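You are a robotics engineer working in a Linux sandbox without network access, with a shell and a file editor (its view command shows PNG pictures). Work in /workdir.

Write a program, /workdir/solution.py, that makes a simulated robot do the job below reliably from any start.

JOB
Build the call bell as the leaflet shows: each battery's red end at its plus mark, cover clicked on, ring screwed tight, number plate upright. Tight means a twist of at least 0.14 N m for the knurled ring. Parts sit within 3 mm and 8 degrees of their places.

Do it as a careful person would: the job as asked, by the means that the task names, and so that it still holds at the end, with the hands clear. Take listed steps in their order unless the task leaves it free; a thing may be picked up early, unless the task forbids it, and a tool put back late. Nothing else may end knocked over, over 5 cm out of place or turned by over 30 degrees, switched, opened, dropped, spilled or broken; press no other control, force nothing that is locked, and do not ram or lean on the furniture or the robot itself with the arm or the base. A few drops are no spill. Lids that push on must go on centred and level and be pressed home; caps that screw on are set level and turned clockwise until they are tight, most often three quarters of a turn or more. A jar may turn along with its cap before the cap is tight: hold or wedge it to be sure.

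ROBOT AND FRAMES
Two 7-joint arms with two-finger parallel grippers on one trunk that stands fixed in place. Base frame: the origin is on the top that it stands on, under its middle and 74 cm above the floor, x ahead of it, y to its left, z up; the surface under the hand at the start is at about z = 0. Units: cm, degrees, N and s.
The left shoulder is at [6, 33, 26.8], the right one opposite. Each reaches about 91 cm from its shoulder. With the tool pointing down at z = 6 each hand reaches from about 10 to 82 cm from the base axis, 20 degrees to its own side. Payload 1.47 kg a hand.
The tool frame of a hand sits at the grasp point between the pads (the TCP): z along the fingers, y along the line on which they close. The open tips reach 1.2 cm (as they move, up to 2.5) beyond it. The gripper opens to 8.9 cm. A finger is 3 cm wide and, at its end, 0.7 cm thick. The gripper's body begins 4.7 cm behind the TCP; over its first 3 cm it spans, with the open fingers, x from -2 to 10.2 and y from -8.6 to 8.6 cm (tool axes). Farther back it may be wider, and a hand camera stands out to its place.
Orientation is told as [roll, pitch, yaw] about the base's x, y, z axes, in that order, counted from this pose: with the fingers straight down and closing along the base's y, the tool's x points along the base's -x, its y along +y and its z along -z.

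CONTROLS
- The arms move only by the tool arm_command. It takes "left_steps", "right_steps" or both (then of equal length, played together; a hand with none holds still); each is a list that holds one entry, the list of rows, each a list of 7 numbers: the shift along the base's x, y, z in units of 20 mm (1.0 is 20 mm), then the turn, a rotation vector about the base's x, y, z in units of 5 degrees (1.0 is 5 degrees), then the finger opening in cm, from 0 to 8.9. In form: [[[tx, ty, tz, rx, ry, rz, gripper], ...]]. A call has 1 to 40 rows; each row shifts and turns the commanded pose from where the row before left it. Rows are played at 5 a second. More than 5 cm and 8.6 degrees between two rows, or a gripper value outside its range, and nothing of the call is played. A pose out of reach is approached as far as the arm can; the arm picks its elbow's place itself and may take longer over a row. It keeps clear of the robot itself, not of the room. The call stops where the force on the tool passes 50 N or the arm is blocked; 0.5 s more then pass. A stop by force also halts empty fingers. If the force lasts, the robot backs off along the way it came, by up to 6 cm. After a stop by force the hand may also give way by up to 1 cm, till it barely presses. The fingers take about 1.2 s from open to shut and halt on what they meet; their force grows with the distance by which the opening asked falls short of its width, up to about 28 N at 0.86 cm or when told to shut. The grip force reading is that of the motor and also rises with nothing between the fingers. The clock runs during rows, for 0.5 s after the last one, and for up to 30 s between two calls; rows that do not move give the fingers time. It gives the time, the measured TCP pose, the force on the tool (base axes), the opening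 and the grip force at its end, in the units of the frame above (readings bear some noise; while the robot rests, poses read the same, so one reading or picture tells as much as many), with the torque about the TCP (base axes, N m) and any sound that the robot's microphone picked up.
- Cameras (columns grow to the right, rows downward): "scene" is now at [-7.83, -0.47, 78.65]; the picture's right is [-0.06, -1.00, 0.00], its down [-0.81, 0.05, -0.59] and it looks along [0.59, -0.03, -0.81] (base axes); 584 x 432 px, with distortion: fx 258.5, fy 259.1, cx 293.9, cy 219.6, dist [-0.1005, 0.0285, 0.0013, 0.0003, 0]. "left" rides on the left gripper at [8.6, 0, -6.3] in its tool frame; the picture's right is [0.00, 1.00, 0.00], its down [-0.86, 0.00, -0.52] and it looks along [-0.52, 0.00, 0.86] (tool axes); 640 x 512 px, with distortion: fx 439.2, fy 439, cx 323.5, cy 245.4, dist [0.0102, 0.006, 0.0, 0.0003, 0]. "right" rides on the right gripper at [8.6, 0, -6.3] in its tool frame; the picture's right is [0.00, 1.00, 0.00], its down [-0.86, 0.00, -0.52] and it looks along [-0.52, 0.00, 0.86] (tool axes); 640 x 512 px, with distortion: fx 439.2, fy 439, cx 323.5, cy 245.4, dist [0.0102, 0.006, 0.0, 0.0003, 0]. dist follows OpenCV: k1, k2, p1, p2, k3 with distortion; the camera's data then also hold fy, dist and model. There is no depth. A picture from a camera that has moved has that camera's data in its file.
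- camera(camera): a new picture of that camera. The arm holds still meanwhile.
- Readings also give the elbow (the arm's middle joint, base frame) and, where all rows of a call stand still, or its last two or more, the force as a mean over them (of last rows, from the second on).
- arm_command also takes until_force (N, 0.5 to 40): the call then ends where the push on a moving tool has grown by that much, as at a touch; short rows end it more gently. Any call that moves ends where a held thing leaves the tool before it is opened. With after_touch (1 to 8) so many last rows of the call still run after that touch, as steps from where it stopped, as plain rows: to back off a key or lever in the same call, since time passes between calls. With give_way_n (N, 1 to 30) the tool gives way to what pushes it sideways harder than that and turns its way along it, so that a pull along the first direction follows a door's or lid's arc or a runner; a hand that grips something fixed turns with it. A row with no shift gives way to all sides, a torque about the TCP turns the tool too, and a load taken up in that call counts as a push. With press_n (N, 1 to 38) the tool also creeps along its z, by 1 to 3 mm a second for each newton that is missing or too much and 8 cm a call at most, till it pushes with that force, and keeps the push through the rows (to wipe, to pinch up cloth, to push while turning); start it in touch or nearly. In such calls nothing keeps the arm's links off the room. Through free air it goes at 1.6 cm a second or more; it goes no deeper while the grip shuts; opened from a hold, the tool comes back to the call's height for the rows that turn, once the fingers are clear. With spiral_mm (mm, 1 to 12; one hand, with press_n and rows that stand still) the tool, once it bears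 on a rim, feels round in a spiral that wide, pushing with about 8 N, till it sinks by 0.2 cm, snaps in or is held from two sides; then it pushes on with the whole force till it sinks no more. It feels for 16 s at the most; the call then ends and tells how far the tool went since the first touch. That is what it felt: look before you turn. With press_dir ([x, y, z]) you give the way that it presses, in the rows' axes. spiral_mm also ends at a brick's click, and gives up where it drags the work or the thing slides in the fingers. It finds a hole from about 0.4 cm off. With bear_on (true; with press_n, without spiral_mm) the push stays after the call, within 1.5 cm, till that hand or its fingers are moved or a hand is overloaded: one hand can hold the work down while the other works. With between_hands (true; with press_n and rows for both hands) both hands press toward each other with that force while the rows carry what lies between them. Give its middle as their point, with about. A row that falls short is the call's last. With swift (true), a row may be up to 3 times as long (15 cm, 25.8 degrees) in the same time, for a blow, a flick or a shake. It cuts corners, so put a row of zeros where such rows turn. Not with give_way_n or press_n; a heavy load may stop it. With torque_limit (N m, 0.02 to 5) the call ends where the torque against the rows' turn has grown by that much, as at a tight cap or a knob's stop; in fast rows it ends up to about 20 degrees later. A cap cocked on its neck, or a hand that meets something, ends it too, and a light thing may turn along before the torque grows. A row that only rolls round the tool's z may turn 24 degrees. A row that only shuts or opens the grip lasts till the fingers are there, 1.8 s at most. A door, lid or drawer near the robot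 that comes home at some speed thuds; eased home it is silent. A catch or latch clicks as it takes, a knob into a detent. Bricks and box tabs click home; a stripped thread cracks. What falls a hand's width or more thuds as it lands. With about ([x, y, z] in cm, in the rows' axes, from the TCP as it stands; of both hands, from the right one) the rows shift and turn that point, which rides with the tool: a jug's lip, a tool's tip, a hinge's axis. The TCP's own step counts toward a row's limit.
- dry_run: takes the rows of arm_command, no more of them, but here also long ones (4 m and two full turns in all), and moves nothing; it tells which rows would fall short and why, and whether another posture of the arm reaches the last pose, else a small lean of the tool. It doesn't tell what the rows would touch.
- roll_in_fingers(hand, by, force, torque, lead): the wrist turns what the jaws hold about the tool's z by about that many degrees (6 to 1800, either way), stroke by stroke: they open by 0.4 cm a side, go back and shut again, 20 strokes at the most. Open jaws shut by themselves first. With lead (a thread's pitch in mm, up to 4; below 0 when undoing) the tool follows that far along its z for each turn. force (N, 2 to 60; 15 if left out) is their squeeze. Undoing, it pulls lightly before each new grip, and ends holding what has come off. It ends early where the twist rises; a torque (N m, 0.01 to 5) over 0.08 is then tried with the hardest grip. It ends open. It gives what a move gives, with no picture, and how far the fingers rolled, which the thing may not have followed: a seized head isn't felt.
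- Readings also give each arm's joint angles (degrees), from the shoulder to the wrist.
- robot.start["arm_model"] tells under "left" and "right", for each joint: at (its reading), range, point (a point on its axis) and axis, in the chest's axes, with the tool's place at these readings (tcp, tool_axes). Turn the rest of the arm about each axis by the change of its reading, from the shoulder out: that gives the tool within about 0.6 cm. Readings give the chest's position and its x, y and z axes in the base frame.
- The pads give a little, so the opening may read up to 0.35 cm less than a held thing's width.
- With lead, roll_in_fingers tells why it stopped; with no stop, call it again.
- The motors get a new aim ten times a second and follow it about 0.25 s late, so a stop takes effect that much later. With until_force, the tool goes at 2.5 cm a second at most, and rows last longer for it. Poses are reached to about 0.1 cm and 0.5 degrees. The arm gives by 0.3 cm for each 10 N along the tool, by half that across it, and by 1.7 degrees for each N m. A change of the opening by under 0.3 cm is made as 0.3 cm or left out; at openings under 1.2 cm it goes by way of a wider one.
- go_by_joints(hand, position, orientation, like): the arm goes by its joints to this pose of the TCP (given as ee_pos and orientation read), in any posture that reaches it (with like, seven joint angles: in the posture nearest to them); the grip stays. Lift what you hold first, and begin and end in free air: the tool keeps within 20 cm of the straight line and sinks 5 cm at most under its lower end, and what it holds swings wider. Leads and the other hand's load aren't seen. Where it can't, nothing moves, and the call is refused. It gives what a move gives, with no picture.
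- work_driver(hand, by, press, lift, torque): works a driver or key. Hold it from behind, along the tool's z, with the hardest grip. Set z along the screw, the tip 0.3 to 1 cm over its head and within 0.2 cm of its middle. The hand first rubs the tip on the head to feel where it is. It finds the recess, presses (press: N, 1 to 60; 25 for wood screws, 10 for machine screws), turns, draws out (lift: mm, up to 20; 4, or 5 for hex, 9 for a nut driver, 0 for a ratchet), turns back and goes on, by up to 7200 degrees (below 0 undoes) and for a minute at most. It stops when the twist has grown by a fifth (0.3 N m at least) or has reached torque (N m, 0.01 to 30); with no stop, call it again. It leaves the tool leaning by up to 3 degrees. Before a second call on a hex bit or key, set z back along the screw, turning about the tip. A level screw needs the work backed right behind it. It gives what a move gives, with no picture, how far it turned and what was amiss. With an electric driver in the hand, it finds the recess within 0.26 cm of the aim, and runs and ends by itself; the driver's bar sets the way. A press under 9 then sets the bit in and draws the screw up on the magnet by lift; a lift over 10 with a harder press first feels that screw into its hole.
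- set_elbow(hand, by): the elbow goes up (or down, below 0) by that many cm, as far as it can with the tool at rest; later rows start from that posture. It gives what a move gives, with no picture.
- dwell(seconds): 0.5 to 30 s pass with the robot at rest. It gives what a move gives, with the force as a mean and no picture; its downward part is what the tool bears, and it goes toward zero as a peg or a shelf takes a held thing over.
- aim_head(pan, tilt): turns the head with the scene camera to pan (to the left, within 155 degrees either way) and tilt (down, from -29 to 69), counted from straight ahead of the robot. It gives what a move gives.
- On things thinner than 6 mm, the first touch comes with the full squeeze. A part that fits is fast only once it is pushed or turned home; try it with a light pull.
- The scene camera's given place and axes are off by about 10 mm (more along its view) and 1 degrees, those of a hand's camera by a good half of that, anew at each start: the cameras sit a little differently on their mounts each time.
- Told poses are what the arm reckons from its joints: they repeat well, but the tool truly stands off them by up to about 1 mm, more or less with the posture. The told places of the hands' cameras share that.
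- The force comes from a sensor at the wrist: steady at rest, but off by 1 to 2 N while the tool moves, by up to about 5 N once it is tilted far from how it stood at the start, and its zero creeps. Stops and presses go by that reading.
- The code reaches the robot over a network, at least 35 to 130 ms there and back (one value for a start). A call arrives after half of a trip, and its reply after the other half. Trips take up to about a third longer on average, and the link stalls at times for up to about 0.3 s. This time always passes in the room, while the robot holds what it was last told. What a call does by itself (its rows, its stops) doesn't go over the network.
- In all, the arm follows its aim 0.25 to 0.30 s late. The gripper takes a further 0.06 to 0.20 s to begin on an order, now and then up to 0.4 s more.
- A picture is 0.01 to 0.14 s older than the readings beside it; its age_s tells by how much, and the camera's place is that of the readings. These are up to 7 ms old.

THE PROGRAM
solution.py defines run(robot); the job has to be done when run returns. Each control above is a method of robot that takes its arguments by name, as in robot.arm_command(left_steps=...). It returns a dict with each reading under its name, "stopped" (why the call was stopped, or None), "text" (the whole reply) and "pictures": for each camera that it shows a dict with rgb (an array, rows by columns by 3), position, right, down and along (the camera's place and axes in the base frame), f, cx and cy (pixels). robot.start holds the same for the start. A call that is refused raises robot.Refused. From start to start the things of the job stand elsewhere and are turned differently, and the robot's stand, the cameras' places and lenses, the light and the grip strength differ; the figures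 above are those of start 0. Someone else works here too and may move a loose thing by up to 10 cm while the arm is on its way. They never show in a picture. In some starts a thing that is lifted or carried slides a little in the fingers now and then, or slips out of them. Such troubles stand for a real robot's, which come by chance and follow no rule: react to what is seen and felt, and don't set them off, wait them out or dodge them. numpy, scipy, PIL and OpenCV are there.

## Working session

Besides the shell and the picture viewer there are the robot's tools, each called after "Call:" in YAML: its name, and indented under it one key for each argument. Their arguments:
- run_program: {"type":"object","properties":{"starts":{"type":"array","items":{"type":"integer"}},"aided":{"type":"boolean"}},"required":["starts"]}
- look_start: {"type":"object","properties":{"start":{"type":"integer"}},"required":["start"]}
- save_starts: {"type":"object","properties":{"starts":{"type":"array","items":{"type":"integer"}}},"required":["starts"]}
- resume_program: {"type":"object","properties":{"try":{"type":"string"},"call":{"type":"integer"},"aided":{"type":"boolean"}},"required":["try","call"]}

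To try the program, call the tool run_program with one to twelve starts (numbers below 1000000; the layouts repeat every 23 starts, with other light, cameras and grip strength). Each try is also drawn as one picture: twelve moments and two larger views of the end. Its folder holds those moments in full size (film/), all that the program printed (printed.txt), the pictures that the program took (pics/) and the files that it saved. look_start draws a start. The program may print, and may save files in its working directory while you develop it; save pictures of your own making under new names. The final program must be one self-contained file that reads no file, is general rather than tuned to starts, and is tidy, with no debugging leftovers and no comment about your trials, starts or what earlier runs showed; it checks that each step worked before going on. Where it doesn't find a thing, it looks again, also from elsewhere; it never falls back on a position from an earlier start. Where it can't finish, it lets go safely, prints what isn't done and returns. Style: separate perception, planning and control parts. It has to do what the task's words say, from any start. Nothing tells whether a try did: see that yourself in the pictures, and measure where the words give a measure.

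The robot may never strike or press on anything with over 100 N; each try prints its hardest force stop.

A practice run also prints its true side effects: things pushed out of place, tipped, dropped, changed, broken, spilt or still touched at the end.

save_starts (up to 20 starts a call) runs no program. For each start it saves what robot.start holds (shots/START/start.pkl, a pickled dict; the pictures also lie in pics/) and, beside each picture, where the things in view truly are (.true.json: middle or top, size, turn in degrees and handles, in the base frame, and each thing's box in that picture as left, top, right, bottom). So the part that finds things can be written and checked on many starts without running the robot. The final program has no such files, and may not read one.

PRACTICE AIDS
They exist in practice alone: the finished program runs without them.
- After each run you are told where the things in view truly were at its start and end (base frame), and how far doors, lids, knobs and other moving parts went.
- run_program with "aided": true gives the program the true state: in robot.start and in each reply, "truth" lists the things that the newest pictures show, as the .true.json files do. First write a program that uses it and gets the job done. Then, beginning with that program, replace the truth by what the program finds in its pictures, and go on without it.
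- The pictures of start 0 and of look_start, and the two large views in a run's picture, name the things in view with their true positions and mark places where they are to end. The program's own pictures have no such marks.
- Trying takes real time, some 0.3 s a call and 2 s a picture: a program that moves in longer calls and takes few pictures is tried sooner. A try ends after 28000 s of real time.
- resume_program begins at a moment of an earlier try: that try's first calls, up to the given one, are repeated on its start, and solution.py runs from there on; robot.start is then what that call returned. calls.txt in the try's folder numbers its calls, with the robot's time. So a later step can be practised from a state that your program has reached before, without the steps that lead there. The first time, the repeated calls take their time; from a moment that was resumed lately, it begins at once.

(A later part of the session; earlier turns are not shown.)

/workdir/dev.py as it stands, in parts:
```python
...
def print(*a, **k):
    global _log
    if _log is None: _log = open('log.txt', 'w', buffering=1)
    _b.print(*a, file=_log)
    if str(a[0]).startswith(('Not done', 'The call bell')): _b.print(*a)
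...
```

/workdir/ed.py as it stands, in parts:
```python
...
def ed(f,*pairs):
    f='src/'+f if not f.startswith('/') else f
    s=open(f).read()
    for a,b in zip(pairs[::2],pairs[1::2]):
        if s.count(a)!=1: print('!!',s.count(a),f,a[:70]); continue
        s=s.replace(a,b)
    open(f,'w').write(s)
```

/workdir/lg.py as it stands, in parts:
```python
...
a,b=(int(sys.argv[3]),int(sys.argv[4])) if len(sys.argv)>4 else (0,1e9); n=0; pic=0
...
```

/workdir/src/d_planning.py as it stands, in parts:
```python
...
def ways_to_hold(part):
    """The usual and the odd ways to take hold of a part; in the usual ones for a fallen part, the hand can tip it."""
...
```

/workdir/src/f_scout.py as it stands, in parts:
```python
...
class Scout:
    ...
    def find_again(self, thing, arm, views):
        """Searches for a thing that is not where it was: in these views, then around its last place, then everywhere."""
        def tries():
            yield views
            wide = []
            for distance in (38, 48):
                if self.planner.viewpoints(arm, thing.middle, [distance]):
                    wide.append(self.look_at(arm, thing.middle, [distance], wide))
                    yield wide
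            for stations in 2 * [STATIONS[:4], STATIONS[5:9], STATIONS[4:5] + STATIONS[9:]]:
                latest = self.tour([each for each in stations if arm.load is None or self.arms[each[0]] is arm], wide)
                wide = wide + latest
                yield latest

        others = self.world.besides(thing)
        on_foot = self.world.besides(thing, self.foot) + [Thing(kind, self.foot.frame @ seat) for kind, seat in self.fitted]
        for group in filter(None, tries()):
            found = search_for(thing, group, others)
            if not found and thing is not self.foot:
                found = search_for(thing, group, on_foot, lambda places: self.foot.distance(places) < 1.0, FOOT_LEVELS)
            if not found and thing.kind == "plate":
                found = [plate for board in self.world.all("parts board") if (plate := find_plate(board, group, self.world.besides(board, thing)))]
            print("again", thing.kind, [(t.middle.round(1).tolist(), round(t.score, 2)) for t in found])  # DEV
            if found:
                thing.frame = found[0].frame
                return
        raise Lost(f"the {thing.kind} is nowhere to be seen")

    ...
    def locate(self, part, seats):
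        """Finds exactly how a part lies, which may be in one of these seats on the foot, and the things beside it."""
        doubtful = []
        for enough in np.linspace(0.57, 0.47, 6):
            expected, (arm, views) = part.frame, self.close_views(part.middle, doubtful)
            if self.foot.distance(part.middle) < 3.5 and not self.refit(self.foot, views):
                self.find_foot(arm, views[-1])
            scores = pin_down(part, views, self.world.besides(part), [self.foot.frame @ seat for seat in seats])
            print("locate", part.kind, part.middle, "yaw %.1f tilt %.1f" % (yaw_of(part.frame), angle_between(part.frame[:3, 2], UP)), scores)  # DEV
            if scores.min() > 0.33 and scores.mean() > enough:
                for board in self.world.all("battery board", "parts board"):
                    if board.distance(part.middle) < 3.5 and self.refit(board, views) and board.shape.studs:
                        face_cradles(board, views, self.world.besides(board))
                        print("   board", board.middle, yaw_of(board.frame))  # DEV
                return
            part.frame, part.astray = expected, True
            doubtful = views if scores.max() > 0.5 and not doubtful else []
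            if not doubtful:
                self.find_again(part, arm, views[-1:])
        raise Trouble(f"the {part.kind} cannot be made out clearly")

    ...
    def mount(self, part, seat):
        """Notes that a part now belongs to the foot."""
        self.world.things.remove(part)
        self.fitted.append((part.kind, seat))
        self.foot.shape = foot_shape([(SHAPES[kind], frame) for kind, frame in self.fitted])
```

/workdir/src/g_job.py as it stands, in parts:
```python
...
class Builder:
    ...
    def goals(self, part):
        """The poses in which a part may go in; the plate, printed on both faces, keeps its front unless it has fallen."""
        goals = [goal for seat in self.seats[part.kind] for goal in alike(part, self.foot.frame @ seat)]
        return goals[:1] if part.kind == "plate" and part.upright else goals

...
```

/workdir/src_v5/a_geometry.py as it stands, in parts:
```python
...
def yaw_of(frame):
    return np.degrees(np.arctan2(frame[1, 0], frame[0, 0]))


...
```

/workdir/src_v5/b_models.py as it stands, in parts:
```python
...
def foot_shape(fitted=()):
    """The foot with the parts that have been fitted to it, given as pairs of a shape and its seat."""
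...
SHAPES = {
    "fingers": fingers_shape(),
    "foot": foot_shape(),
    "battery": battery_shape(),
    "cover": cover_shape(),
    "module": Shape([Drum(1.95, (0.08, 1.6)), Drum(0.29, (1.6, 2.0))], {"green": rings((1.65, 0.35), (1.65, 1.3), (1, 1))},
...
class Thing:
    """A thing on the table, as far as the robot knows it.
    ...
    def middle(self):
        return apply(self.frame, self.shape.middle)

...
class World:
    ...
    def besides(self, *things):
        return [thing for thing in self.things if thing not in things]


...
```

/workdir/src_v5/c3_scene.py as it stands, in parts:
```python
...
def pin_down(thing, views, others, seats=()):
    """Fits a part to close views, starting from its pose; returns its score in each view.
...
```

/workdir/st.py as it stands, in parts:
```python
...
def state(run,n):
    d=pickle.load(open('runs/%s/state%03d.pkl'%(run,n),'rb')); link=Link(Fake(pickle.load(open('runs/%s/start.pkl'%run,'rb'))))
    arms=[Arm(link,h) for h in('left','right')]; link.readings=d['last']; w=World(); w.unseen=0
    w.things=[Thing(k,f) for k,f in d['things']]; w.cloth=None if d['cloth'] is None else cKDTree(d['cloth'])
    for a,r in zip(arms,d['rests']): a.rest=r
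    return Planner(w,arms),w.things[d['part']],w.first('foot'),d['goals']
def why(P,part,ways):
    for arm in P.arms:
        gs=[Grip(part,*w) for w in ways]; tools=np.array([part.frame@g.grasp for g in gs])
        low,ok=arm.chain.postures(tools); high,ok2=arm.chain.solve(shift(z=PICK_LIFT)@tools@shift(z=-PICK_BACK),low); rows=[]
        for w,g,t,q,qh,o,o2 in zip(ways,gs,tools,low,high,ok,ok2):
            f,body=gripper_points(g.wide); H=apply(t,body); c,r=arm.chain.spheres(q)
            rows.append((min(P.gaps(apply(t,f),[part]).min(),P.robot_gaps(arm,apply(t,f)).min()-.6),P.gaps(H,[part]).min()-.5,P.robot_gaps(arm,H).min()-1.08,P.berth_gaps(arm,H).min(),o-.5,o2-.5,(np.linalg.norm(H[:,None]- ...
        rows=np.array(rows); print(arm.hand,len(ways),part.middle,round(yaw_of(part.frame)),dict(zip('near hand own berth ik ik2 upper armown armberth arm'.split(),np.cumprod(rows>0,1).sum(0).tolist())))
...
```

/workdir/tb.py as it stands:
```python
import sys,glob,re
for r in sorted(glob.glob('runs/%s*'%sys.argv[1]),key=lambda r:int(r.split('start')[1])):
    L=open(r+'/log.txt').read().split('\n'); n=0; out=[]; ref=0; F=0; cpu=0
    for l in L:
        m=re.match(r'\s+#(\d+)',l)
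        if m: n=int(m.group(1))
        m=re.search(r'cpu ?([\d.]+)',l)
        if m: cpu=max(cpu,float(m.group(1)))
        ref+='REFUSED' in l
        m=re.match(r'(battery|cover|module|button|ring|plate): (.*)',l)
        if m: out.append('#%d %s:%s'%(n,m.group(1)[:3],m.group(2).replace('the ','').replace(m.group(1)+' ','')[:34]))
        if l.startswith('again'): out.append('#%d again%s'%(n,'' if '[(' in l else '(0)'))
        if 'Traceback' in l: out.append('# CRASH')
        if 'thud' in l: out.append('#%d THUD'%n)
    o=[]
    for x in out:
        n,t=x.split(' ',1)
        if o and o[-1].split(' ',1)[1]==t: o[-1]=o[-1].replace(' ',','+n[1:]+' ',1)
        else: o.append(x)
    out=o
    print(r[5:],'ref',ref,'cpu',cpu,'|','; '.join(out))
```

Call:
run_program:
  starts: [108,112,113,114,115,116,117,118,119,120,121,122]

```text
start 108: the program ran to its end; ended at 605 s after 353 calls; force stops 0; side effects: none; picture: runs/029_start108/film.png
truly, at the start (base frame, cm): call bell foot middle [46.9, 10.0, 1.4], turned -24.0 degrees; bell battery middle [27.5, 19.8, 1.7], turned -76.0 degrees; bell battery middle [19.2, 20.5, 0.7], turned -75.0 degrees; radio module middle [72.5, 21.1, 2.1], turned -20.0 degrees; bell button middle [75.5, 14.2, 1.4], turned 73.0 degrees; table number plate middle [66.6, 7.5, 4.0], turned -177.0 degrees; battery cover middle [20.9, 5.4, 2.1], turned 1.0 degrees; knurled ring middle [63.8, 13.0, 2.1], turned 103.0 degrees; call bell leaflet middle [46.2, -12.4, 13.3], turned 180.0 degrees; battery board middle [23.1, 10.7, 0.9], turned -168.0 degrees; bell parts board middle [66.1, 15.0, 1.0], turned -177.0 degrees
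truly, at the end (base frame, cm): call bell foot middle [46.7, 10.3, 1.4], turned -25.0 degrees; bell button middle [42.9, 10.8, 3.8], turned 42.0 degrees; table number plate middle [48.4, 13.9, 4.4], turned -25.0 degrees; battery cover middle [49.5, 7.6, 2.5], turned 155.0 degrees; knurled ring middle [42.8, 10.8, 2.6], turned 129.0 degrees
The call bell is built.

start 112: the program ran to its end; ended at 550 s after 314 calls; force stops 0; side effects: none; picture: runs/029_start112/film.png
truly, at the start (base frame, cm): call bell foot middle [45.5, 15.5, 1.4], turned -167.0 degrees; bell battery middle [33.2, 17.8, 1.7], turned -131.0 degrees; bell battery middle [15.6, 10.3, 0.7], turned 58.0 degrees; radio module middle [72.7, 12.2, 2.1], turned -166.0 degrees; bell button middle [57.4, 19.6, 1.8], turned -109.0 degrees; table number plate middle [66.7, 6.9, 4.0], turned -170.0 degrees; battery cover middle [31.9, 3.9, 2.1], turned -171.0 degrees; knurled ring middle [59.4, 10.9, 2.1], turned -91.0 degrees; call bell leaflet middle [41.3, -12.0, 13.3], turned -179.0 degrees; battery board middle [27.2, 9.2, 0.9], turned -174.0 degrees; bell parts board middle [65.4, 14.3, 1.0], turned -170.0 degrees
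truly, at the end (base frame, cm): call bell foot middle [45.1, 15.6, 1.4], turned -168.0 degrees; bell button middle [48.5, 17.5, 3.8], turned -107.0 degrees; table number plate middle [45.9, 11.7, 4.4], turned -168.0 degrees; battery cover middle [41.3, 16.0, 2.5], turned -168.0 degrees; knurled ring middle [48.5, 17.5, 2.6], turned -77.0 degrees
The call bell is built.

start 113: the program ran to its end; ended at 536 s after 331 calls; force stops 0; side effects: none; picture: runs/029_start113/film.png
truly, at the start (base frame, cm): call bell foot middle [44.3, 15.3, 1.4], turned -49.0 degrees; bell battery middle [29.9, 18.5, 1.7], turned 24.0 degrees; bell battery middle [18.7, 9.7, 1.5], turned -90.0 degrees; radio module middle [60.0, 20.3, 2.1], turned -52.0 degrees; bell button middle [66.6, 21.9, 1.8], turned -83.0 degrees; table number plate middle [65.3, 4.8, 4.0], turned -170.0 degrees; battery cover middle [31.7, 9.1, 2.1], turned 9.0 degrees; knurled ring middle [71.1, 10.7, 2.1], turned 6.0 degrees; call bell leaflet middle [36.7, -15.4, 13.3], turned -176.0 degrees; bell parts board middle [64.0, 12.2, 1.0], turned -170.0 degrees; battery board middle [26.0, 11.4, 0.9], turned -170.0 degrees
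truly, at the end (base frame, cm): call bell foot middle [44.3, 15.2, 1.4], turned -49.0 degrees; bell button middle [41.1, 17.2, 3.8], turned -50.0 degrees; table number plate middle [47.3, 17.8, 4.4], turned -49.0 degrees; battery cover middle [45.9, 11.7, 2.5], turned -49.0 degrees; knurled ring middle [41.0, 17.2, 2.6], turned 90.0 degrees
The call bell is built.

start 114: the program ran to its end; ended at 546 s after 329 calls; force stops 0; side effects: none; picture: runs/029_start114/film.png
truly, at the start (base frame, cm): call bell foot middle [52.3, 12.9, 1.4], turned -94.0 degrees; bell battery middle [35.6, 13.4, 1.7], turned 120.0 degrees; bell battery middle [28.9, 16.7, 1.7], turned 176.0 degrees; radio module middle [65.3, 6.8, 1.9], turned 69.0 degrees; bell button middle [76.1, 24.4, 1.8], turned -121.0 degrees; table number plate middle [74.2, 9.3, 4.0], turned -174.0 degrees; battery cover middle [26.0, 6.0, 2.1], turned -77.0 degrees; knurled ring middle [73.6, 15.8, 2.1], turned -174.0 degrees; call bell leaflet middle [61.3, -11.6, 13.3], turned -175.0 degrees; battery board middle [31.0, 11.5, 0.9], turned 176.0 degrees; bell parts board middle [73.5, 16.7, 1.0], turned -174.0 degrees
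truly, at the end (base frame, cm): call bell foot middle [52.2, 13.1, 1.4], turned -95.0 degrees; bell button middle [51.4, 16.8, 3.8], turned -177.0 degrees; table number plate middle [56.1, 12.8, 4.4], turned -96.0 degrees; battery cover middle [50.7, 9.5, 2.5], turned -95.0 degrees; knurled ring middle [51.3, 16.8, 2.6], turned -152.0 degrees
The call bell is built.

start 115: the program ran to its end; ended at 544 s after 323 calls; force stops 0; side effects: none; picture: runs/029_start115/film.png
truly, at the start (base frame, cm): call bell foot middle [55.2, 5.6, 1.4], turned 95.0 degrees; bell battery middle [38.1, 6.1, 1.7], turned -65.0 degrees; bell battery middle [29.3, 11.1, 1.7], turned 174.0 degrees; radio module middle [69.4, 4.3, 2.1], turned -167.0 degrees; bell button middle [65.6, 11.3, 1.8], turned 20.0 degrees; table number plate middle [73.5, -0.6, 4.0], turned -178.0 degrees; battery cover middle [33.6, -0.7, 2.1], turned -89.0 degrees; knurled ring middle [82.7, 3.6, 1.9], turned 12.0 degrees; call bell leaflet middle [54.4, -17.6, 13.3], turned 176.0 degrees; battery board middle [31.3, 5.9, 0.9], turned 174.0 degrees; bell parts board middle [73.3, 6.9, 1.0], turned -178.0 degrees
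truly, at the end (base frame, cm): call bell foot middle [55.0, 5.7, 1.4], turned 95.0 degrees; bell button middle [56.5, 2.1, 3.8], turned -1.0 degrees; table number plate middle [51.2, 5.3, 4.4], turned 96.0 degrees; battery cover middle [55.9, 9.5, 2.5], turned -85.0 degrees; knurled ring middle [56.6, 2.1, 2.6], turned -38.0 degrees
The call bell is built.

start 116: the program ran to its end; ended at 554 s after 331 calls; force stops 0; side effects: none; picture: runs/029_start116/film.png
truly, at the start (base frame, cm): call bell foot middle [53.4, 13.1, 1.4], turned -102.0 degrees; bell battery middle [40.9, 15.9, 1.7], turned -98.0 degrees; bell battery middle [22.0, 8.9, 0.7], turned 8.0 degrees; radio module middle [72.5, 22.4, 1.7], turned -56.0 degrees; bell button middle [71.2, 13.1, 1.8], turned -62.0 degrees; table number plate middle [76.8, 4.9, 4.0], turned -173.0 degrees; battery cover middle [37.7, 4.1, 2.1], turned 46.0 degrees; knurled ring middle [78.4, 11.3, 2.1], turned -81.0 degrees; call bell leaflet middle [55.0, -16.9, 13.3], turned -177.0 degrees; battery board middle [34.1, 8.1, 0.9], turned -180.0 degrees
truly, at the end (base frame, cm): call bell foot middle [53.2, 13.1, 1.4], turned -102.0 degrees; bell button middle [52.9, 16.9, 3.8], turned -50.0 degrees; table number plate middle [57.1, 12.3, 4.4], turned -102.0 degrees; battery cover middle [51.3, 9.7, 2.5], turned 78.0 degrees; knurled ring middle [52.8, 16.9, 2.6], turned -133.0 degrees
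The call bell is built.

start 117: the program ran to its end; ended at 618 s after 379 calls; force stops 0; side effects: none; picture: runs/029_start117/film.png
truly, at the start (base frame, cm): call bell foot middle [19.9, 3.1, 1.4], turned -128.0 degrees; bell battery middle [13.6, -8.9, 0.7], turned 132.0 degrees; bell battery middle [17.3, -29.0, 0.7], turned 85.0 degrees; radio module middle [17.0, 22.0, 1.8], turned 7.0 degrees; bell button middle [35.3, 14.5, 1.6], turned -131.0 degrees; table number plate middle [35.0, 23.6, 4.0], turned -95.0 degrees; battery cover middle [27.0, -20.9, 2.1], turned 38.0 degrees; knurled ring middle [25.3, 29.9, 2.1], turned 39.0 degrees; call bell leaflet middle [52.4, 7.5, 13.3], turned -100.0 degrees; battery board middle [26.4, -15.8, 0.9], turned -96.0 degrees; bell parts board middle [27.5, 24.3, 1.0], turned -95.0 degrees
truly, at the end (base frame, cm): call bell foot middle [20.2, 2.8, 1.4], turned -127.0 degrees; bell button middle [21.5, 6.5, 3.8], turned -100.0 degrees; table number plate middle [23.3, 0.4, 4.4], turned -127.0 degrees; battery cover middle [17.0, 0.6, 2.5], turned 52.0 degrees; knurled ring middle [21.4, 6.5, 2.6], turned 24.0 degrees; red uniform t-shirt middle [41.0, 48.0, 4.0], its own corners (two of the hem, then the upper outer ends) [[29.2, 49.1, 0.6], [42.1, 49.1, 0.2], [30.3, 37.6, 0.9], [33.1, 55.2, 0.1]], the middle of its top edge [52.3, 44.4, 0.5], 13% lying open
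The call bell is built.

start 118: the program ran to its end; ended at 513 s after 306 calls; force stops 0; side effects: none; picture: runs/029_start118/film.png
truly, at the start (base frame, cm): call bell foot middle [49.2, 17.4, 1.4], turned 174.0 degrees; bell battery middle [35.1, 23.2, 1.7], turned -148.0 degrees; bell battery middle [27.6, 18.4, 1.7], turned -175.0 degrees; radio module middle [63.9, 25.8, 2.1], turned -149.0 degrees; bell button middle [78.9, 13.9, 1.8], turned 67.0 degrees; table number plate middle [71.4, 9.9, 4.0], turned -176.0 degrees; battery cover middle [34.5, 10.4, 2.1], turned -64.0 degrees; knurled ring middle [71.0, 16.4, 2.1], turned -176.0 degrees; call bell leaflet middle [52.9, -6.4, 13.3], turned -176.0 degrees; battery board middle [30.5, 13.6, 0.9], turned -175.0 degrees
truly, at the end (base frame, cm): call bell foot middle [48.8, 16.8, 1.4], turned 172.0 degrees; bell button middle [52.6, 17.6, 3.8], turned 42.0 degrees; table number plate middle [48.3, 13.0, 4.4], turned 172.0 degrees; battery cover middle [45.3, 18.5, 2.5], turned -8.0 degrees; knurled ring middle [52.6, 17.5, 2.6], turned 144.0 degrees
The call bell is built.

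start 119: the program ran to its end; ended at 339 s after 176 calls; force stops 0; side effects: none; picture: runs/029_start119/film.png
truly, at the start (base frame, cm): call bell foot middle [39.1, 14.2, 1.4], turned -172.0 degrees; bell battery middle [19.9, 25.5, 0.7], turned -109.0 degrees; bell battery middle [6.8, 3.1, 0.7], turned 59.0 degrees; radio module middle [61.4, 18.5, 2.1], turned 65.0 degrees; bell button middle [67.4, 15.7, 1.5], turned -2.0 degrees; table number plate middle [57.4, 3.9, 4.0], turned 176.0 degrees; battery cover middle [26.0, -0.4, 1.8], turned 96.0 degrees; knurled ring middle [52.7, 11.6, 2.1], turned -91.0 degrees; call bell leaflet middle [39.5, -17.4, 13.3], turned 173.0 degrees; bell parts board middle [58.0, 11.4, 1.0], turned 176.0 degrees; battery board middle [19.4, 8.8, 0.9], turned 180.0 degrees; red uniform t-shirt middle [84.9, -2.5, 4.0], its own corners (two of the hem, then the upper outer ends) [[85.0, 9.4, 0.6], [86.0, -3.4, 0.2], [73.5, 7.3, 0.9], [91.3, 6.1, 0.1]], the middle of its top edge [82.2, -14.0, 0.5], 13% lying open
truly, at the end (base frame, cm): call bell foot middle [39.0, 14.3, 1.4], turned -172.0 degrees; bell battery middle [33.9, 14.8, 2.4], turned -172.0 degrees; bell battery middle [36.5, 15.1, 2.5], turned -175.0 degrees; radio module middle [61.4, 18.5, 2.1], turned 65.0 degrees; bell button middle [67.4, 15.7, 1.5], turned -2.0 degrees; table number plate middle [57.4, 3.9, 4.0], turned 176.0 degrees; battery cover middle [31.1, 1.5, 1.7], turned 55.0 degrees; knurled ring middle [52.7, 11.6, 2.1], turned -91.0 degrees
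Not done: battery, cover, module, button, ring, plate (the battery could not be fitted)

start 120: the program ran to its end; ended at 769 s after 451 calls; force stops 0; side effects: none; picture: runs/029_start120/film.png
truly, at the start (base frame, cm): call bell foot middle [20.5, -2.7, 1.4], turned 128.0 degrees; bell battery middle [12.5, -23.0, 0.7], turned -149.0 degrees; bell battery middle [16.4, -34.3, 0.7], turned -98.0 degrees; radio module middle [20.9, 17.1, 2.1], turned 23.0 degrees; bell button middle [32.9, 26.4, 1.8], turned 108.0 degrees; table number plate middle [35.5, 17.9, 4.0], turned -92.0 degrees; battery cover middle [30.9, -24.2, 2.1], turned 20.0 degrees; knurled ring middle [29.0, 18.1, 2.1], turned -92.0 degrees; call bell leaflet middle [52.3, -0.2, 13.3], turned -81.0 degrees; bell parts board middle [28.0, 18.1, 1.0], turned -92.0 degrees; battery board middle [26.7, -20.4, 0.9], turned -92.0 degrees
truly, at the end (base frame, cm): call bell foot middle [20.7, -3.0, 1.4], turned 129.0 degrees; bell button middle [24.0, -5.1, 3.8], turned 102.0 degrees; table number plate middle [17.7, -5.4, 4.4], turned 129.0 degrees; battery cover middle [19.4, 0.7, 2.5], turned 129.0 degrees; knurled ring middle [24.0, -5.1, 2.6], turned -126.0 degrees
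The call bell is built.

start 121: the program ran to its end; ended at 494 s after 317 calls; force stops 0; side effects: none; picture: runs/029_start121/film.png
truly, at the start (base frame, cm): call bell foot middle [49.0, 10.9, 1.4], turned -173.0 degrees; bell battery middle [36.3, 10.8, 1.7], turned -19.0 degrees; bell battery middle [23.2, 19.3, 0.7], turned 85.0 degrees; radio module middle [74.6, 9.1, 2.1], turned -156.0 degrees; bell button middle [63.6, 19.0, 1.8], turned -109.0 degrees; table number plate middle [73.4, 4.8, 4.0], turned -167.0 degrees; battery cover middle [34.8, 1.4, 2.1], turned -126.0 degrees; knurled ring middle [65.4, 6.1, 2.1], turned 101.0 degrees; call bell leaflet middle [54.7, -15.0, 13.3], turned -173.0 degrees; battery board middle [30.7, 8.0, 0.9], turned -172.0 degrees
truly, at the end (base frame, cm): call bell foot middle [49.0, 11.0, 1.4], turned -174.0 degrees; bell button middle [52.6, 12.5, 3.8], turned -138.0 degrees; table number plate middle [49.5, 7.1, 4.4], turned -173.0 degrees; battery cover middle [45.2, 11.7, 2.5], turned -174.0 degrees; knurled ring middle [52.6, 12.6, 2.6], turned 101.0 degrees
The call bell is built.

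start 122: the program ran to its end; ended at 434 s after 243 calls; force stops 0; side effects: none; picture: runs/029_start122/film.png
truly, at the start (base frame, cm): call bell foot middle [49.9, 9.8, 1.4], turned -90.0 degrees; bell battery middle [35.8, 16.5, 1.7], turned -79.0 degrees; bell battery middle [19.1, 26.2, 0.7], turned 132.0 degrees; radio module middle [60.2, 4.6, 1.7], turned 141.0 degrees; bell button middle [79.1, 14.2, 1.4], turned 79.0 degrees; table number plate middle [69.7, 5.9, 4.0], turned -179.0 degrees; battery cover middle [24.8, 4.9, 2.1], turned 25.0 degrees; knurled ring middle [62.2, 13.3, 2.1], turned -104.0 degrees; call bell leaflet middle [47.6, -11.2, 13.3], turned -176.0 degrees; battery board middle [30.5, 10.8, 0.9], turned -180.0 degrees; bell parts board middle [69.5, 13.4, 1.0], turned -179.0 degrees
truly, at the end (base frame, cm): call bell foot middle [51.4, 7.3, 1.4], turned -84.0 degrees; bell battery middle [50.5, 4.8, 2.4], turned -84.0 degrees; bell battery middle [63.9, 30.0, 0.7], turned -83.0 degrees; radio module middle [60.2, 4.6, 1.7], turned 141.0 degrees; bell button middle [79.1, 14.2, 1.4], turned 79.0 degrees; table number plate middle [69.7, 5.9, 4.0], turned -179.0 degrees; battery cover middle [24.8, 4.9, 2.1], turned 25.0 degrees; knurled ring middle [62.2, 13.3, 2.1], turned -104.0 degrees
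Not done: battery, cover, module, button, ring, plate (the battery could not be fitted)
```

```bash
cd /workdir; python tb.py 029 | cut -c1-400; python sc.py 029_start119 | cut -c1-260; python sc.py 029_start122 | cut -c1-260
```

```text
029_start108 ref 0 cpu 11.7 | 
029_start112 ref 0 cpu 12.0 | #116 cov:fingers met something on way down; #120 again
029_start113 ref 0 cpu 11.1 | 
029_start114 ref 0 cpu 12.5 | #77 bat:slipped out of fingers; #109,113 bat:there is no way to get hold of it
029_start115 ref 0 cpu 10.9 | #119 cov:fingers met something on way down
029_start116 ref 0 cpu 10.8 | 
029_start117 ref 0 cpu 11.5 | #193 mod:is no longer where it was; #342,345 pla:left hand met something on its way; #362 pla:it did not go into its seat
029_start118 ref 0 cpu 10.8 | #205 again
029_start119 ref 0 cpu 11.3 | #83 bat:slipped out of fingers; #123,127,131,135,139,143,147,151,155,159,163,167,171,175 bat:there is no way to get hold of it
029_start120 ref 1 cpu 11.5 | #92 bat:fingers met something on way down; #107 bat:right arm fell short; #123,138 bat:fingers met something on way down; #153,169 bat:right arm fell short
029_start121 ref 0 cpu 11.0 | 
029_start122 ref 1 cpu 11.7 | #74 bat:slipped out of fingers; #126 bat:it is not home yet; #130,134,138,142,146,150,154,158 bat:there is no way to get hold of it; #172 again(0); #177 again; #180 bat:foot has been moved

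22/p9 bat (19.9 25.5 0.8) y161 t0 s75/76 plan 6.3 chk0.96 held l-25 w1.35 i0.84 pl0.5 touch0.49 touchcpu0.0>-0.17
53/p15 bat (33.9 14.9 2.4) y98 t0 s74/77 pressed0.06
66/p17 bat (34.0 14.8 2.4) y98 t0 s76/76
71/p19 bat (6.8 3.1 0.8) y-31 t0 s81/79 plan 21.8 chk0.88 held l44 w1.35 i0.00 pl5.3 [the battery slipped out of the fingers]
88/p23 bat (17.1 12.7 1.7) y14 t0 s80/75 plan 7.0 chk0.96 held l25 w1.35 i0.79 pl2.9 touch0.37 touchcpu0.0>0.08
123/p29 bat (33.9 14.8 2.5) y98 t0 s77/80 plan  [there is no way to get hold of it]
127/p31 bat (33.9 14.7 2.5) y99 t0 s80/76 plan  [there is no way to get hold of it]
131/p33 bat (33.9 14.8 2.5) y98 t0 s77/81 plan  [there is no way to get hold of it]
135/p35 bat (33.9 14.8 2.4) y99 t1 s77/75 plan  [there is no way to get hold of it]
139/p37 bat (33.9 14.8 2.4) y99 t0 s74/78 plan  [there is no way to get hold of it]
143/p39 bat (33.9 14.7 2.4) y99 t1 s76/76 plan  [there is no way to get hold of it]
147/p41 bat (33.9 14.8 2.5) y99 t0 s75/75 plan  [there is no way to get hold of it]
151/p43 bat (33.9 14.7 2.4) y99 t0 s77/75 plan  [there is no way to get hold of it]
155/p45 bat (33.9 14.8 2.4) y99 t0 s76/74 plan  [there is no way to get hold of it]
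159/p47 bat (33.9 14.8 2.5) y99 t2 s78/76 plan  [there is no way to get hold of it]
163/p49 bat (33.8 14.8 2.4) y98 t0 s76/77 plan  [there is no way to get hold of it]
167/p51 bat (33.9 14.8 2.4) y98 t0 s78/74 plan  [there is no way to get hold of it]
171/p53 bat (33.9 14.8 2.4) y98 t0 s75/76 plan  [there is no way to get hold of it]
175/p55 bat (33.9 14.7 2.4) y99 t1 s73/74 plan  [there is no way to get hold of it] [battery, cover, module, button, ring, plate (the]

23/p9 bat (35.7 16.4 1.8) y11 t0 s77/66 plan 4.1 chk0.92 held l25 w1.35 i0.76 pl0.7 touch0.64 touchcpu0.0>0.04
50/p15 bat (48.8 7.4 2.5) y0 t0 s78/77 pressed0.13
61/p17 bat (48.8 7.3 2.5) y1 t1 s78/69
65/p19 bat (19.1 26.1 0.8) y42 t0 s78/80 plan 8.4 chk0.89 held l17 w1.35 i0.68 [the battery slipped out of the fingers]
81/p23 bat (19.3 26.3 0.7) y42 t0 s83/79 plan 8.0 chk0.96 held l17 w1.41 i0.72 pl2.2 touch0.84 touchcpu0.0>0.16
115/p29 bat (48.9 4.7 2.8) y-179 t1 s78/79 pressed0.13
126/p31 bat (48.8 7.3 2.5) y1 t1 s79/72 [it is not home yet]
130/p33 bat (48.8 7.3 2.6) y1 t1 s71/77 plan  [there is no way to get hold of it]
134/p35 bat (48.8 7.3 2.6) y1 t1 s79/72 plan  [there is no way to get hold of it]
138/p37 bat (48.9 4.6 2.4) y-179 t0 s60/63 plan  [there is no way to get hold of it]
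142/p39 bat (48.8 7.3 2.5) y0 t0 s79/76 plan  [there is no way to get hold of it]
146/p41 bat (48.7 7.3 2.5) y0 t0 s79/73 plan  [there is no way to get hold of it]
150/p43 bat (48.8 7.3 2.5) y0 t0 s74/80 plan  [there is no way to get hold of it]
154/p45 bat (48.8 7.3 2.5) y0 t0 s81/74 plan  [there is no way to get hold of it]
158/p47 bat (48.8 7.3 2.5) y0 t0 s73/78 plan  [there is no way to get hold of it]
162/p49 bat (48.9 4.6 2.5) y-179 t0 s74/69 plan 5.3 chk0.96 held l25 w1.35 i0.72 pl1.5 again again[51.3,7.1,1.3],0.79 [the foot has been moved] plinf
192/p56 bat (64.1 30.1 0.9) y-173 t0 s77/78 plan 8.2 chk0.85 held l25 w1.35 i0.72 plinf
210/p60 bat (64.0 29.9 0.8) y-173 t0 s80/79 plan 8.7 chk0.92 held l25 w1.35 i0.53 plinf
229/p64 bat (63.9 30.0 0.9) y-173 t1 s77/78 plan 8.1 chk0.85 held l26 w1.35 i0.74 plinf [battery, cover, module, button, ring, plate (the]
```

```bash
cd /workdir && sed -n 1,27p src/c3_scene.py; sed -n 57,208p src/c3_scene.py; sed -n 235,274p src/c3_scene.py
```

```text
# ======================================================================================
# Perception: what stands where
# ======================================================================================

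LEVELS, FOOT_LEVELS = (0.0, 1.0), (FLOOR, 2.4, 3.5)
CONVINCING = 0.55
ON_TABLE = (0.3, 0.3, 0.01, 0.03, 0.03, 2)


def table_colour(views):
    """The commonest colour of the top in front of the robot."""
    spots = grid(np.arange(12.0, 80), np.arange(-30.0, 35), [0])
    samples = []
    for view in views:
        pixels = view.project(spots)
        samples.append(view.read(view.rgb, pixels[view.read(open_pixels(view, ()), pixels) > 0]) + 1)
    samples = np.concatenate(samples)
    samples = samples[samples.sum(1) > 0.6 * np.median(samples.sum(1))]
    hues = np.log(samples[:, [0, 2]] / samples[:, 1:2])
    near = cKDTree(hues).query_ball_point(hues[::10], 0.05)
    return np.median(samples[max(near, key=len)], axis=0)


def within_reach(places):
    return (places[:, 0] > -30) & (np.linalg.norm(places[:, :2], axis=1) < 105) & (np.abs(places[:, 1]) < 68)



def face_cradles(board, views, others):
    """Turns the battery board so that its posts are on the side where the views show them."""
    feet = np.array([stud.frame[:3, 3] for stud in board.shape.studs])
    sides = [board.frame, board.frame @ turn(z=180)]
    contrasts = []
    for frame in sides:
        values = [0.0]
        for view in views:
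            patches = apply(frame, feet[:, None] + spread_over(0.45, 0.55, [-0.2], 7))
            shown = view.shows(patches.reshape(-1, 3), others).reshape(patches.shape[:2]).all(1)
            greys = np.log(view.read(view.rgb, view.project(patches[shown])).sum(-1) + 20)
            values += list(greys.std(1))
        contrasts.append(np.median(values))
    board.frame = sides[int(np.argmax(contrasts))]


def find_plate(board, views, others):
    """The plate in its stand, at either side of the parts board; the board is turned to match."""
    search = Search(Thing("plate"), views, others)
    tries = []
    for side in (board.frame, board.frame @ turn(z=180)):
        plate = search.refine(side @ STAND, (0.25, 0.25, 0, 1, 1, 1.5), 6)
        plate.score = search.score(plate)
        tries.append((plate, side))
    plate, board.frame = max(tries, key=lambda pair: pair[0].score)
    return plate if plate.score > 0.45 else None


def find_cloth(views, things):
    """Points that fill the room which the red cloth may take up, or None."""
    step = 1.25
    xs, ys = np.arange(0, 115, step), np.arange(-60, 75, step)
    points = grid(xs, ys, np.arange(0.6, 13.5, step))
    votes, vetoes = np.zeros(len(points), bool), np.zeros(len(points), bool)
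    for view in views:
        mask = cv2.morphologyEx(np.uint8(likeness(view, "cloth") > 0.5), cv2.MORPH_CLOSE, np.ones((11, 11)))
        pixels = view.project(points)
        shown = view.read(open_pixels(view, things), pixels) > 0
        votes |= shown & (view.read(mask, pixels) > 0)
        vetoes |= shown & (view.read(mask, pixels) == 0)
    filled = (votes & ~vetoes).reshape(len(xs), len(ys), -1)
    _, labels, stats, _ = cv2.connectedComponentsWithStats(np.uint8(filled[..., :2].any(2)))
    ground = (labels > 0) & (stats[labels, cv2.CC_STAT_AREA] * step ** 2 > 50)
    heights = 1.5 + 1.7 * step * distance_transform_edt(ground)
    filled &= ground[..., None] & (points[:, 2].reshape(filled.shape) < heights[..., None])
    return cKDTree(points[filled.ravel()]) if filled.any() else None


def find_plus_marks(foot, views):
    """For each battery bay, the way along the foot's y (1 or -1) to its red plus mark; None if that is not clear."""
    cross = np.r_[spread_over(0.4, 0, [1.7]), spread_over(0, 0.4, [1.7])]
    ways = []
    for bay in BAYS:
        redness = []
        for way in (-1, 1):
            points = apply(foot.frame, cross + (bay, HOLDER[1] + 1.63 * way, 0))
            colours = np.concatenate([view.read(view.rgb, view.project(points[view.shows(points, [foot])])) for view in views])
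            redness.append(np.median(colours[:, 0] - colours[:, 1]) if len(colours) else np.nan)
        if not abs(redness[1] - redness[0]) > 8:
            return None
        ways.append(1 if redness[1] > redness[0] else -1)
    return ways


def calibrate(camera, views):
    """Learns from a hand camera's first views how it shows the table and, by the wide open fingers, how it truly sits."""
    views = camera.first_views = camera.first_views + views
    camera.table = table_colour(views)
    if len(views) < 3:
        return
    blend, tool = copy.copy(views[0]), views[0].tool
    blend.rgb, blend.tool, blend.robot_bodies, blend.cache = np.mean([view.rgb for view in views], 0), None, [], {}
    search, fits = Search(Thing("fingers"), [blend], ()), []
    for scale in (0.5, 0.8, 1.0, 1.2):
        fit = search.refine(tool, scale * np.array((0.8, 0.8, 0.8, 1, 1, 1)), 18, 300)
        fits.append((fit_edges(fit, [blend], (), (1, 1, 1, 2, 2, 2), (8, 4, 2, 1.5), spacing=2.0)[0], fit))
    share, fit = max(fits, key=lambda pair: pair[0])
    if share > 0.7:
        camera.error, camera.calibrated = inverse(blend.told) @ tool @ inverse(fit.frame) @ blend.frame, True
    print("calibrate", np.array([f[0] for f in fits]), np.r_[difference(camera.error, np.eye(4))].round(4).tolist())  # DEV


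def straightened(thing):
    """The thing as it is or, if it is round, spun about its axis so that its y is level."""
    axis, (x, y, z) = thing.shape.axis, thing.frame[2, :3]
    if axis is None:
        return thing
    spin = np.degrees(np.arctan2(y, x) if axis else np.arctan2(-y, z))
    return thing.at(turned_about(thing.middle, spin * thing.frame[:3, axis], thing.frame))


def levelled(thing, levels):
    """The thing's pose if it lies flat at one of the levels, or None if it clearly does not."""
    thing = straightened(thing)
    tilt = angle_between(thing.up, UP)
    frame = turned_about(thing.middle, unit(np.cross(thing.up, UP)) * tilt, thing.frame)
    sink = min((level + thing.lie[2, 3] - frame[2, 3] for level in levels), key=abs, default=np.inf)
    return shift(z=sink) @ frame if tilt < (15 if thing.shape.soft else 7) and abs(sink) < 0.45 else None


def pattern_match(part, views, others):
    """How clearly the views show the part's pattern where it would be; below zero, they show that it is not there."""
    points, total = apply(part.frame, part.shape.falls.pattern), 0.0
    for view in views if len(points) else ():
        pixels = view.project(points[view.shows(points, others) & ~part.hides(view.eye, points, -0.04)])
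        own_edges = view.project(apply(part.frame, outline(part, view, (), 2.0)[0]))
        pixels = pixels[cdist(pixels, own_edges).min(1, initial=9) > 3]
        total += ((view.read(edge_distances(view).min(0), pixels) < 2) - 0.3).sum() / len(points)
    return total / len(views)


def free_fit(part, views, others, supports):
    """The best fit of a part in all its freedoms, and its share of agreeing edges; one that is astray is tried in all lies."""
    apart = [other for other in others if other not in supports]
    starts = [(part, scale) for scale in (1.0, 1.0, 1.3, 0.3)]
    if part.astray:
        finds = sightings(part, views, apart, lambda places: np.linalg.norm((places - part.middle)[:, :2], axis=1) < 7,
                          LEVELS + FOOT_LEVELS * len(supports), 1)
        starts += [(find, scale) for find in finds[:12] if find.score > finds[0].score - 0.2 for scale in (1.0, 0.3)]
    fits = []
    for start, scale in starts:
        spread = np.array((0.5, 0.3, 0.4, 3, 8, 4) if part.kind == "plate" and start.upright else (0.5, 0.5, 0.5, 14, 14, 8))
        search = Search(start, views, apart, supports)
        fit = straightened(search.refine(start.frame, scale * spread, 15, axes=start.frame[:3, :3]))
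        share = fit_edges(fit, views, others, (0.3, 0.3, 0.3, 4, 4, 4)).mean()
        fits.append((share + part.astray * (search.score(fit) + pattern_match(fit, views, others)), share, fit))
    return max(fits, key=lambda each: each[0])[1:]


def pin_down(thing, views, others, seats=()):
    """Fits a part to close views, starting from its pose; returns its score in each view.

    A pose that is level, on the table, a board or one of the seats, is preferred if it fits about as well.
    """
    supports = [other for other in others if other.kind == "foot" and other.distance(thing.middle) < 3.5]
    apart = [other for other in others if other not in supports]
    share, best = free_fit(thing, views, others, supports)
    levels = [seat[2, 3] for seat in seats if np.linalg.norm((seat - best.frame)[:2, 3]) < 0.5]
    on_foot = levels or any(foot.distance(np.r_[best.middle[:2], best.heights.min()]) < 0.3 for foot in supports)
    frame = levelled(best, levels if on_foot else LEVELS)
    if frame is not None:
        flat = thing.at(frame)
        flat_share = fit_edges(flat, views, others, (0.3, 0.3, 0.04, 0.05, 0.05, 3), (4, 3, 2, 1.5)).mean()
        print("   level %.2f %.2f tilt %.1f" % (flat_share, share, angle_between(best.frame[:3, 2], UP)))  # DEV
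        if flat_share > share - 0.12:
            best = flat
        elif -0.15 < flat.middle[2] - best.middle[2] < (0.15 if on_foot else np.inf):
            best = thing.at(frame)
    thing.frame = shift(z=max(0.0, -best.heights.min())) @ straightened(best).frame
    return np.array([Search(thing, [view], apart, supports).score(best) for view in views])

def imprint_match(part, view):
    """The share of the imprint's crosswise edges, which any slide between the pads would move, that the view shows."""
    points, normals = outline(part, view, ())
    crosswise = np.abs(normals[:, 1]) > 0.5
    if not crosswise.any():
        return 0.0
    pixels = view.project(apply(part.frame, points[crosswise]))
    edges, found = nearest_edges(view, pixels, normals[crosswise], 2)
    return float((found & (np.linalg.norm(edges - pixels, axis=1) < 1.2)).mean())


def fit_load(part, view):
    """Follows a part where it has clearly moved between the pads; tells whether it has slid or swung by much."""
    axes, steady = view.tool[:3, :3], imprint_match(part, view)
    fits = [(max(steady + 0.2, 0.55), part)]
    for scale in (0.2, 0.5, 1.0, 1.5) if steady < 0.65 else ():
        slid = Search(part, [view], ()).refine(part.frame, scale * np.array((0.5, 0.02, 0.5, 0.3, 10, 0.3)), 15, axes=axes)
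        fit_edges(slid, [view], (), (0.2, 0.03, 0.2, 0.2, 3, 0.2), axes=axes)
        offset, spin = difference(slid.frame, part.frame)
        fits.append((imprint_match(slid, view) - 0.08 * np.linalg.norm(offset) - 0.005 * np.linalg.norm(spin), slid))
    match, best = max(fits, key=lambda pair: pair[0])
    offset, spin = (axes.T @ change for change in difference(best.frame, part.frame))
    print("   load", part.kind, "steady %.2f" % steady, np.array([f[0] for f in fits]), "change", offset, spin)  # DEV
    part.frame = best.frame
    return np.hypot(offset[0], offset[2]) > 0.2 or abs(spin[1]) > 3


def follow_foot(foot, view, others):
    """Corrects the foot's pose by one close view; tells whether the view shows it about where it was."""
    fits = []
    for start in (foot.frame, Search(foot, [view], others).refine(foot.frame, (0.4, 0.4, 0, 0, 0, 2), 9).frame):
        fit = foot.at(start)
        fits.append((fit_edges(fit, [view], others, (0.2, 0.2, 0.02, 0.08, 0.08, 1), (6, 4, 2, 1.5))[0] + 0.05 * (not fits), fit))
    share, fit = max(fits, key=lambda pair: pair[0])
    print("   foot", np.array([f[0] for f in fits]), "change", np.r_[difference(fit.frame, foot.frame)])  # DEV
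    if share > 0.4:
        foot.frame = standing(*fit.frame[:2, 3], 0, yaw_of(fit.frame))
    return share > 0.4
```

```bash
cd /workdir && cat > p1.py <<'E'
from ed import ed
ed('f_scout.py',
'''            scores = pin_down(part, views, self.world.besides(part), [self.foot.frame @ seat for seat in seats])
''','''            twins = [other for other in self.mounted() if other.kind == part.kind]
            scores = pin_down(part, views, self.world.besides(part) + twins, [self.foot.frame @ seat for seat in seats])
''',
'''self.world.besides(thing, self.foot) + [Thing(kind, self.foot.frame @ seat) for kind, seat in self.fitted]''',
'''self.world.besides(thing, self.foot) + self.mounted()''',
'''        self.foot.shape = foot_shape([(SHAPES[kind], frame) for kind, frame in self.fitted])
''','''        self.foot.shape = foot_shape([(SHAPES[kind], frame) for kind, frame in self.fitted])

    def mounted(self):
        """The parts that belong to the foot."""
        return [Thing(kind, self.foot.frame @ seat) for kind, seat in self.fitted]
''')
E
python p1.py; ls runs/029_start122/state*; cat > e44.py <<'E'
from st import *
r,n=sys.argv[1].split(':'); P,part,foot,goals=state(r,int(n))
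print([(t.kind,t.middle.round(1).tolist(),round(yaw_of(t.frame))) for t in P.world.things], [a.rest for a in P.arms])
print([g[:3,3] for g in goals[:2]])
part.frame=goals[0]
why(P,part,[w for w in ways_to_hold(part)[0] if w[0]%180==0])
E
python e44.py 029_start122:192;  python lg.py 029_start122 s 164 192 | cut -c1-200
```

```text
runs/029_start122/state023.pkl
runs/029_start122/state065.pkl
runs/029_start122/state081.pkl
runs/029_start122/state130.pkl
runs/029_start122/state134.pkl
runs/029_start122/state138.pkl
runs/029_start122/state142.pkl
runs/029_start122/state146.pkl
runs/029_start122/state150.pkl
runs/029_start122/state154.pkl
runs/029_start122/state158.pkl
runs/029_start122/state162.pkl
runs/029_start122/state192.pkl
runs/029_start122/state210.pkl
runs/029_start122/state229.pkl
[('leaflet', [47.3, -11.3, 13.3], -176), ('foot', [51.3, 7.2, 1.3], -83), ('battery board', [30.5, 10.6, 0.5], -180), ('parts board', [69.2, 13.4, 1.0], -179), ('battery', [64.1, 30.1, 0.9], -173), ('cover', [24.6, 4.7, 2.1], 24), ('module', [60.2, 4.3, 1.0], -154), ('button', [79.1, 14.1, 0.7], 165), ('ring', [62.1, 13.1, 2.1], -36), ('plate', [69.7, 5.8, 4.0], -179)] [array([-57.9,  -7.8,  -1.9,  96.7,  -0.2,  90.2,   0.3]), array([-57.6,  -7.7,  -2.2,  96.8,  -0.4,  90.2,   0.3])]
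[array([50.73,  2.06,  1.7 ])]
left 134 [50.73  2.06  2.4 ] -173 {'near': 82, 'hand': 1, 'own': 1, 'berth': 1, 'ik': 1, 'ik2': 1, 'upper': 1, 'armown': 1, 'armberth': 1, 'arm': 1}
right 134 [50.73  2.06  2.4 ] -173 {'near': 82, 'hand': 1, 'own': 1, 'berth': 1, 'ik': 0, 'ik2': 0, 'upper': 0, 'armown': 0, 'armberth': 0, 'arm': 0}
165/p50  check battery 0.96 [-0.01 0.07 0. 0. -0. 0.15]
169/p51  imprint battery 0.72 248 133
170/p51  placing 1.5
172/p52  load battery steady 0.49 [0.69 0.55 0.48 0.57 0.53] change [0. 0. 0.] [0. 0. 0.]
172/p52  foot [0.26 0.29] change [-0.44 0.16 0. 0. -0. -2.43]
172/p52 again foot
177/p53 again foot [([51.3, 7.1, 1.3], 0.79)]
180/p54  foot [0.98 0.93] change [0.01 0.07 0.02 -0.02 0.01 -0.09]
180/p54 battery: the foot has been moved
180/p54  placing inf
192/p56  level 0.66 0.89 tilt 2.9
192/p56 locate battery [64.08 30.08 0.92] yaw -172.9 tilt 0.3 [0.77 0.78]
192/p56  misfit 31.03 -1.48 0.5
192/p56 plans [('left', (8.2), 0.0), ('left', (9.1), 1.0), ('left', (9.2), 1.0), ('left', (9.2), 1.0)]
```

```bash
cd /workdir && python sc.py 029_start114 60 150 | cut -c1-220; python sc.py 029_start120 60 230 | cut -c1-220;  python sc.py 029_start117 320 400 | cut -c1-320; python sc.py 029_start115 105 150 | cut -c1-200
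```

```text
60/p17 bat (50.8 7.8 2.4) y176 t0 s71/73
64/p19 bat (28.9 16.7 1.6) y-94 t0 s78/72 plan 6.7 chk0.83 held l-17 w1.37 i0.67 pl1.7 [the battery slipped out of the fingers]
82/p23 bat (45.3 16.0 0.7) y-65 t0 s73/78 plan 7.8 chk0.89 held l-25 w1.37 i0.73 pl1.8 SLID [ 0.02 -0.01 0.06] [ 0.05 -2.39 -0.1 ] touch0.65 touchcpu0.0>0.04
109/p29 bat (50.9 7.8 2.4) y176 t1 s75/79 plan  [there is no way to get hold of it]
113/p31 bat (50.9 7.8 2.4) y176 t1 s77/70 plan  [there is no way to get hold of it]
117/p33 bat (50.9 10.6 2.5) y-5 t0 s67/79 pressed0.03
129/p35 bat (51.0 10.5 2.4) y-3 t2 s76/78
133/p37 cov (26.1 6.1 2.0) y-77 t0 s84/78 plan 0.2 chk0.91 held l-0 w5.62 i0.87 pl0.3

65/p18 bat (20.2 -0.3 2.3) y-142 t0 s75/78 pressed0.02
78/p20 bat (20.3 -0.2 2.3) y-142 t0 s80/72
82/p22 bat (16.4 -34.3 0.7) y172 t0 s81/74 plan 10.0 chk0.88 [the fingers met something on the way down]
99/p25 bat (16.5 -34.2 0.7) y172 t0 s78/77 plan 12.4 chk0.85 [the right arm fell short]
113/p28 bat (16.5 -34.2 0.7) y172 t0 s80/78 plan 13.0 chk0.84 [the fingers met something on the way down]
129/p31 bat (16.5 -34.2 0.7) y172 t0 s79/80 plan 15.1 chk0.80 [the fingers met something on the way down]
145/p34 bat (16.5 -34.2 0.7) y172 t0 s79/79 plan 15.4 chk0.85 [the right arm fell short]
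160/p37 bat (16.4 -34.2 0.7) y172 t0 s81/73 plan 16.0 chk0.88 [the right arm fell short]
176/p40 bat (16.4 -34.2 0.7) y172 t0 s80/79 plan 17.1 chk0.92 held r-25 w1.4 i0.80 pl4.1 SLID [0.27 0.02 0.04] [-0.1 12.5 0.17] touch0.54 touchcpu0.0>0.30
225/p46 bat (18.6 1.6 2.8) y39 t2 s71/80 pressed0.00
 st210:-0.25
326/p73 pla (34.9 23.7 3.9) y-95 t0 s58/69 plan 1.2 chk0.84 held l0 w0.49 i0.82 pl0.5 [the left hand met something on its way] pl0.3 [the left hand met something on its way] held l0 w0.49 i0.80 pl0.5 touch1.08 touchcpu0.0>1.05 [it did not go into its seat] pl0.4 touch1.07 touchcpu0.0>-0.00
376/p84 pla (23.3 0.5 4.3) y-127 t0 s71/71 [The call bell is built.]

107/p27 bat (55.7 10.8 2.5) y5 t0 s80/71
111/p29 cov (33.6 -0.7 2.1) y-89 t0 s81/85 plan 1.1 chk0.97 [the fingers met something on the way down]
123/p32 cov (28.9 0.7 3.4) y-78 t43 s38/52
130/p34 cov (28.0 1.3 2.1) y91 t0 s85/82 plan 0.2 chk0.97 held l-0 w5.6 i0.94 pl0.3 touch0.19
```

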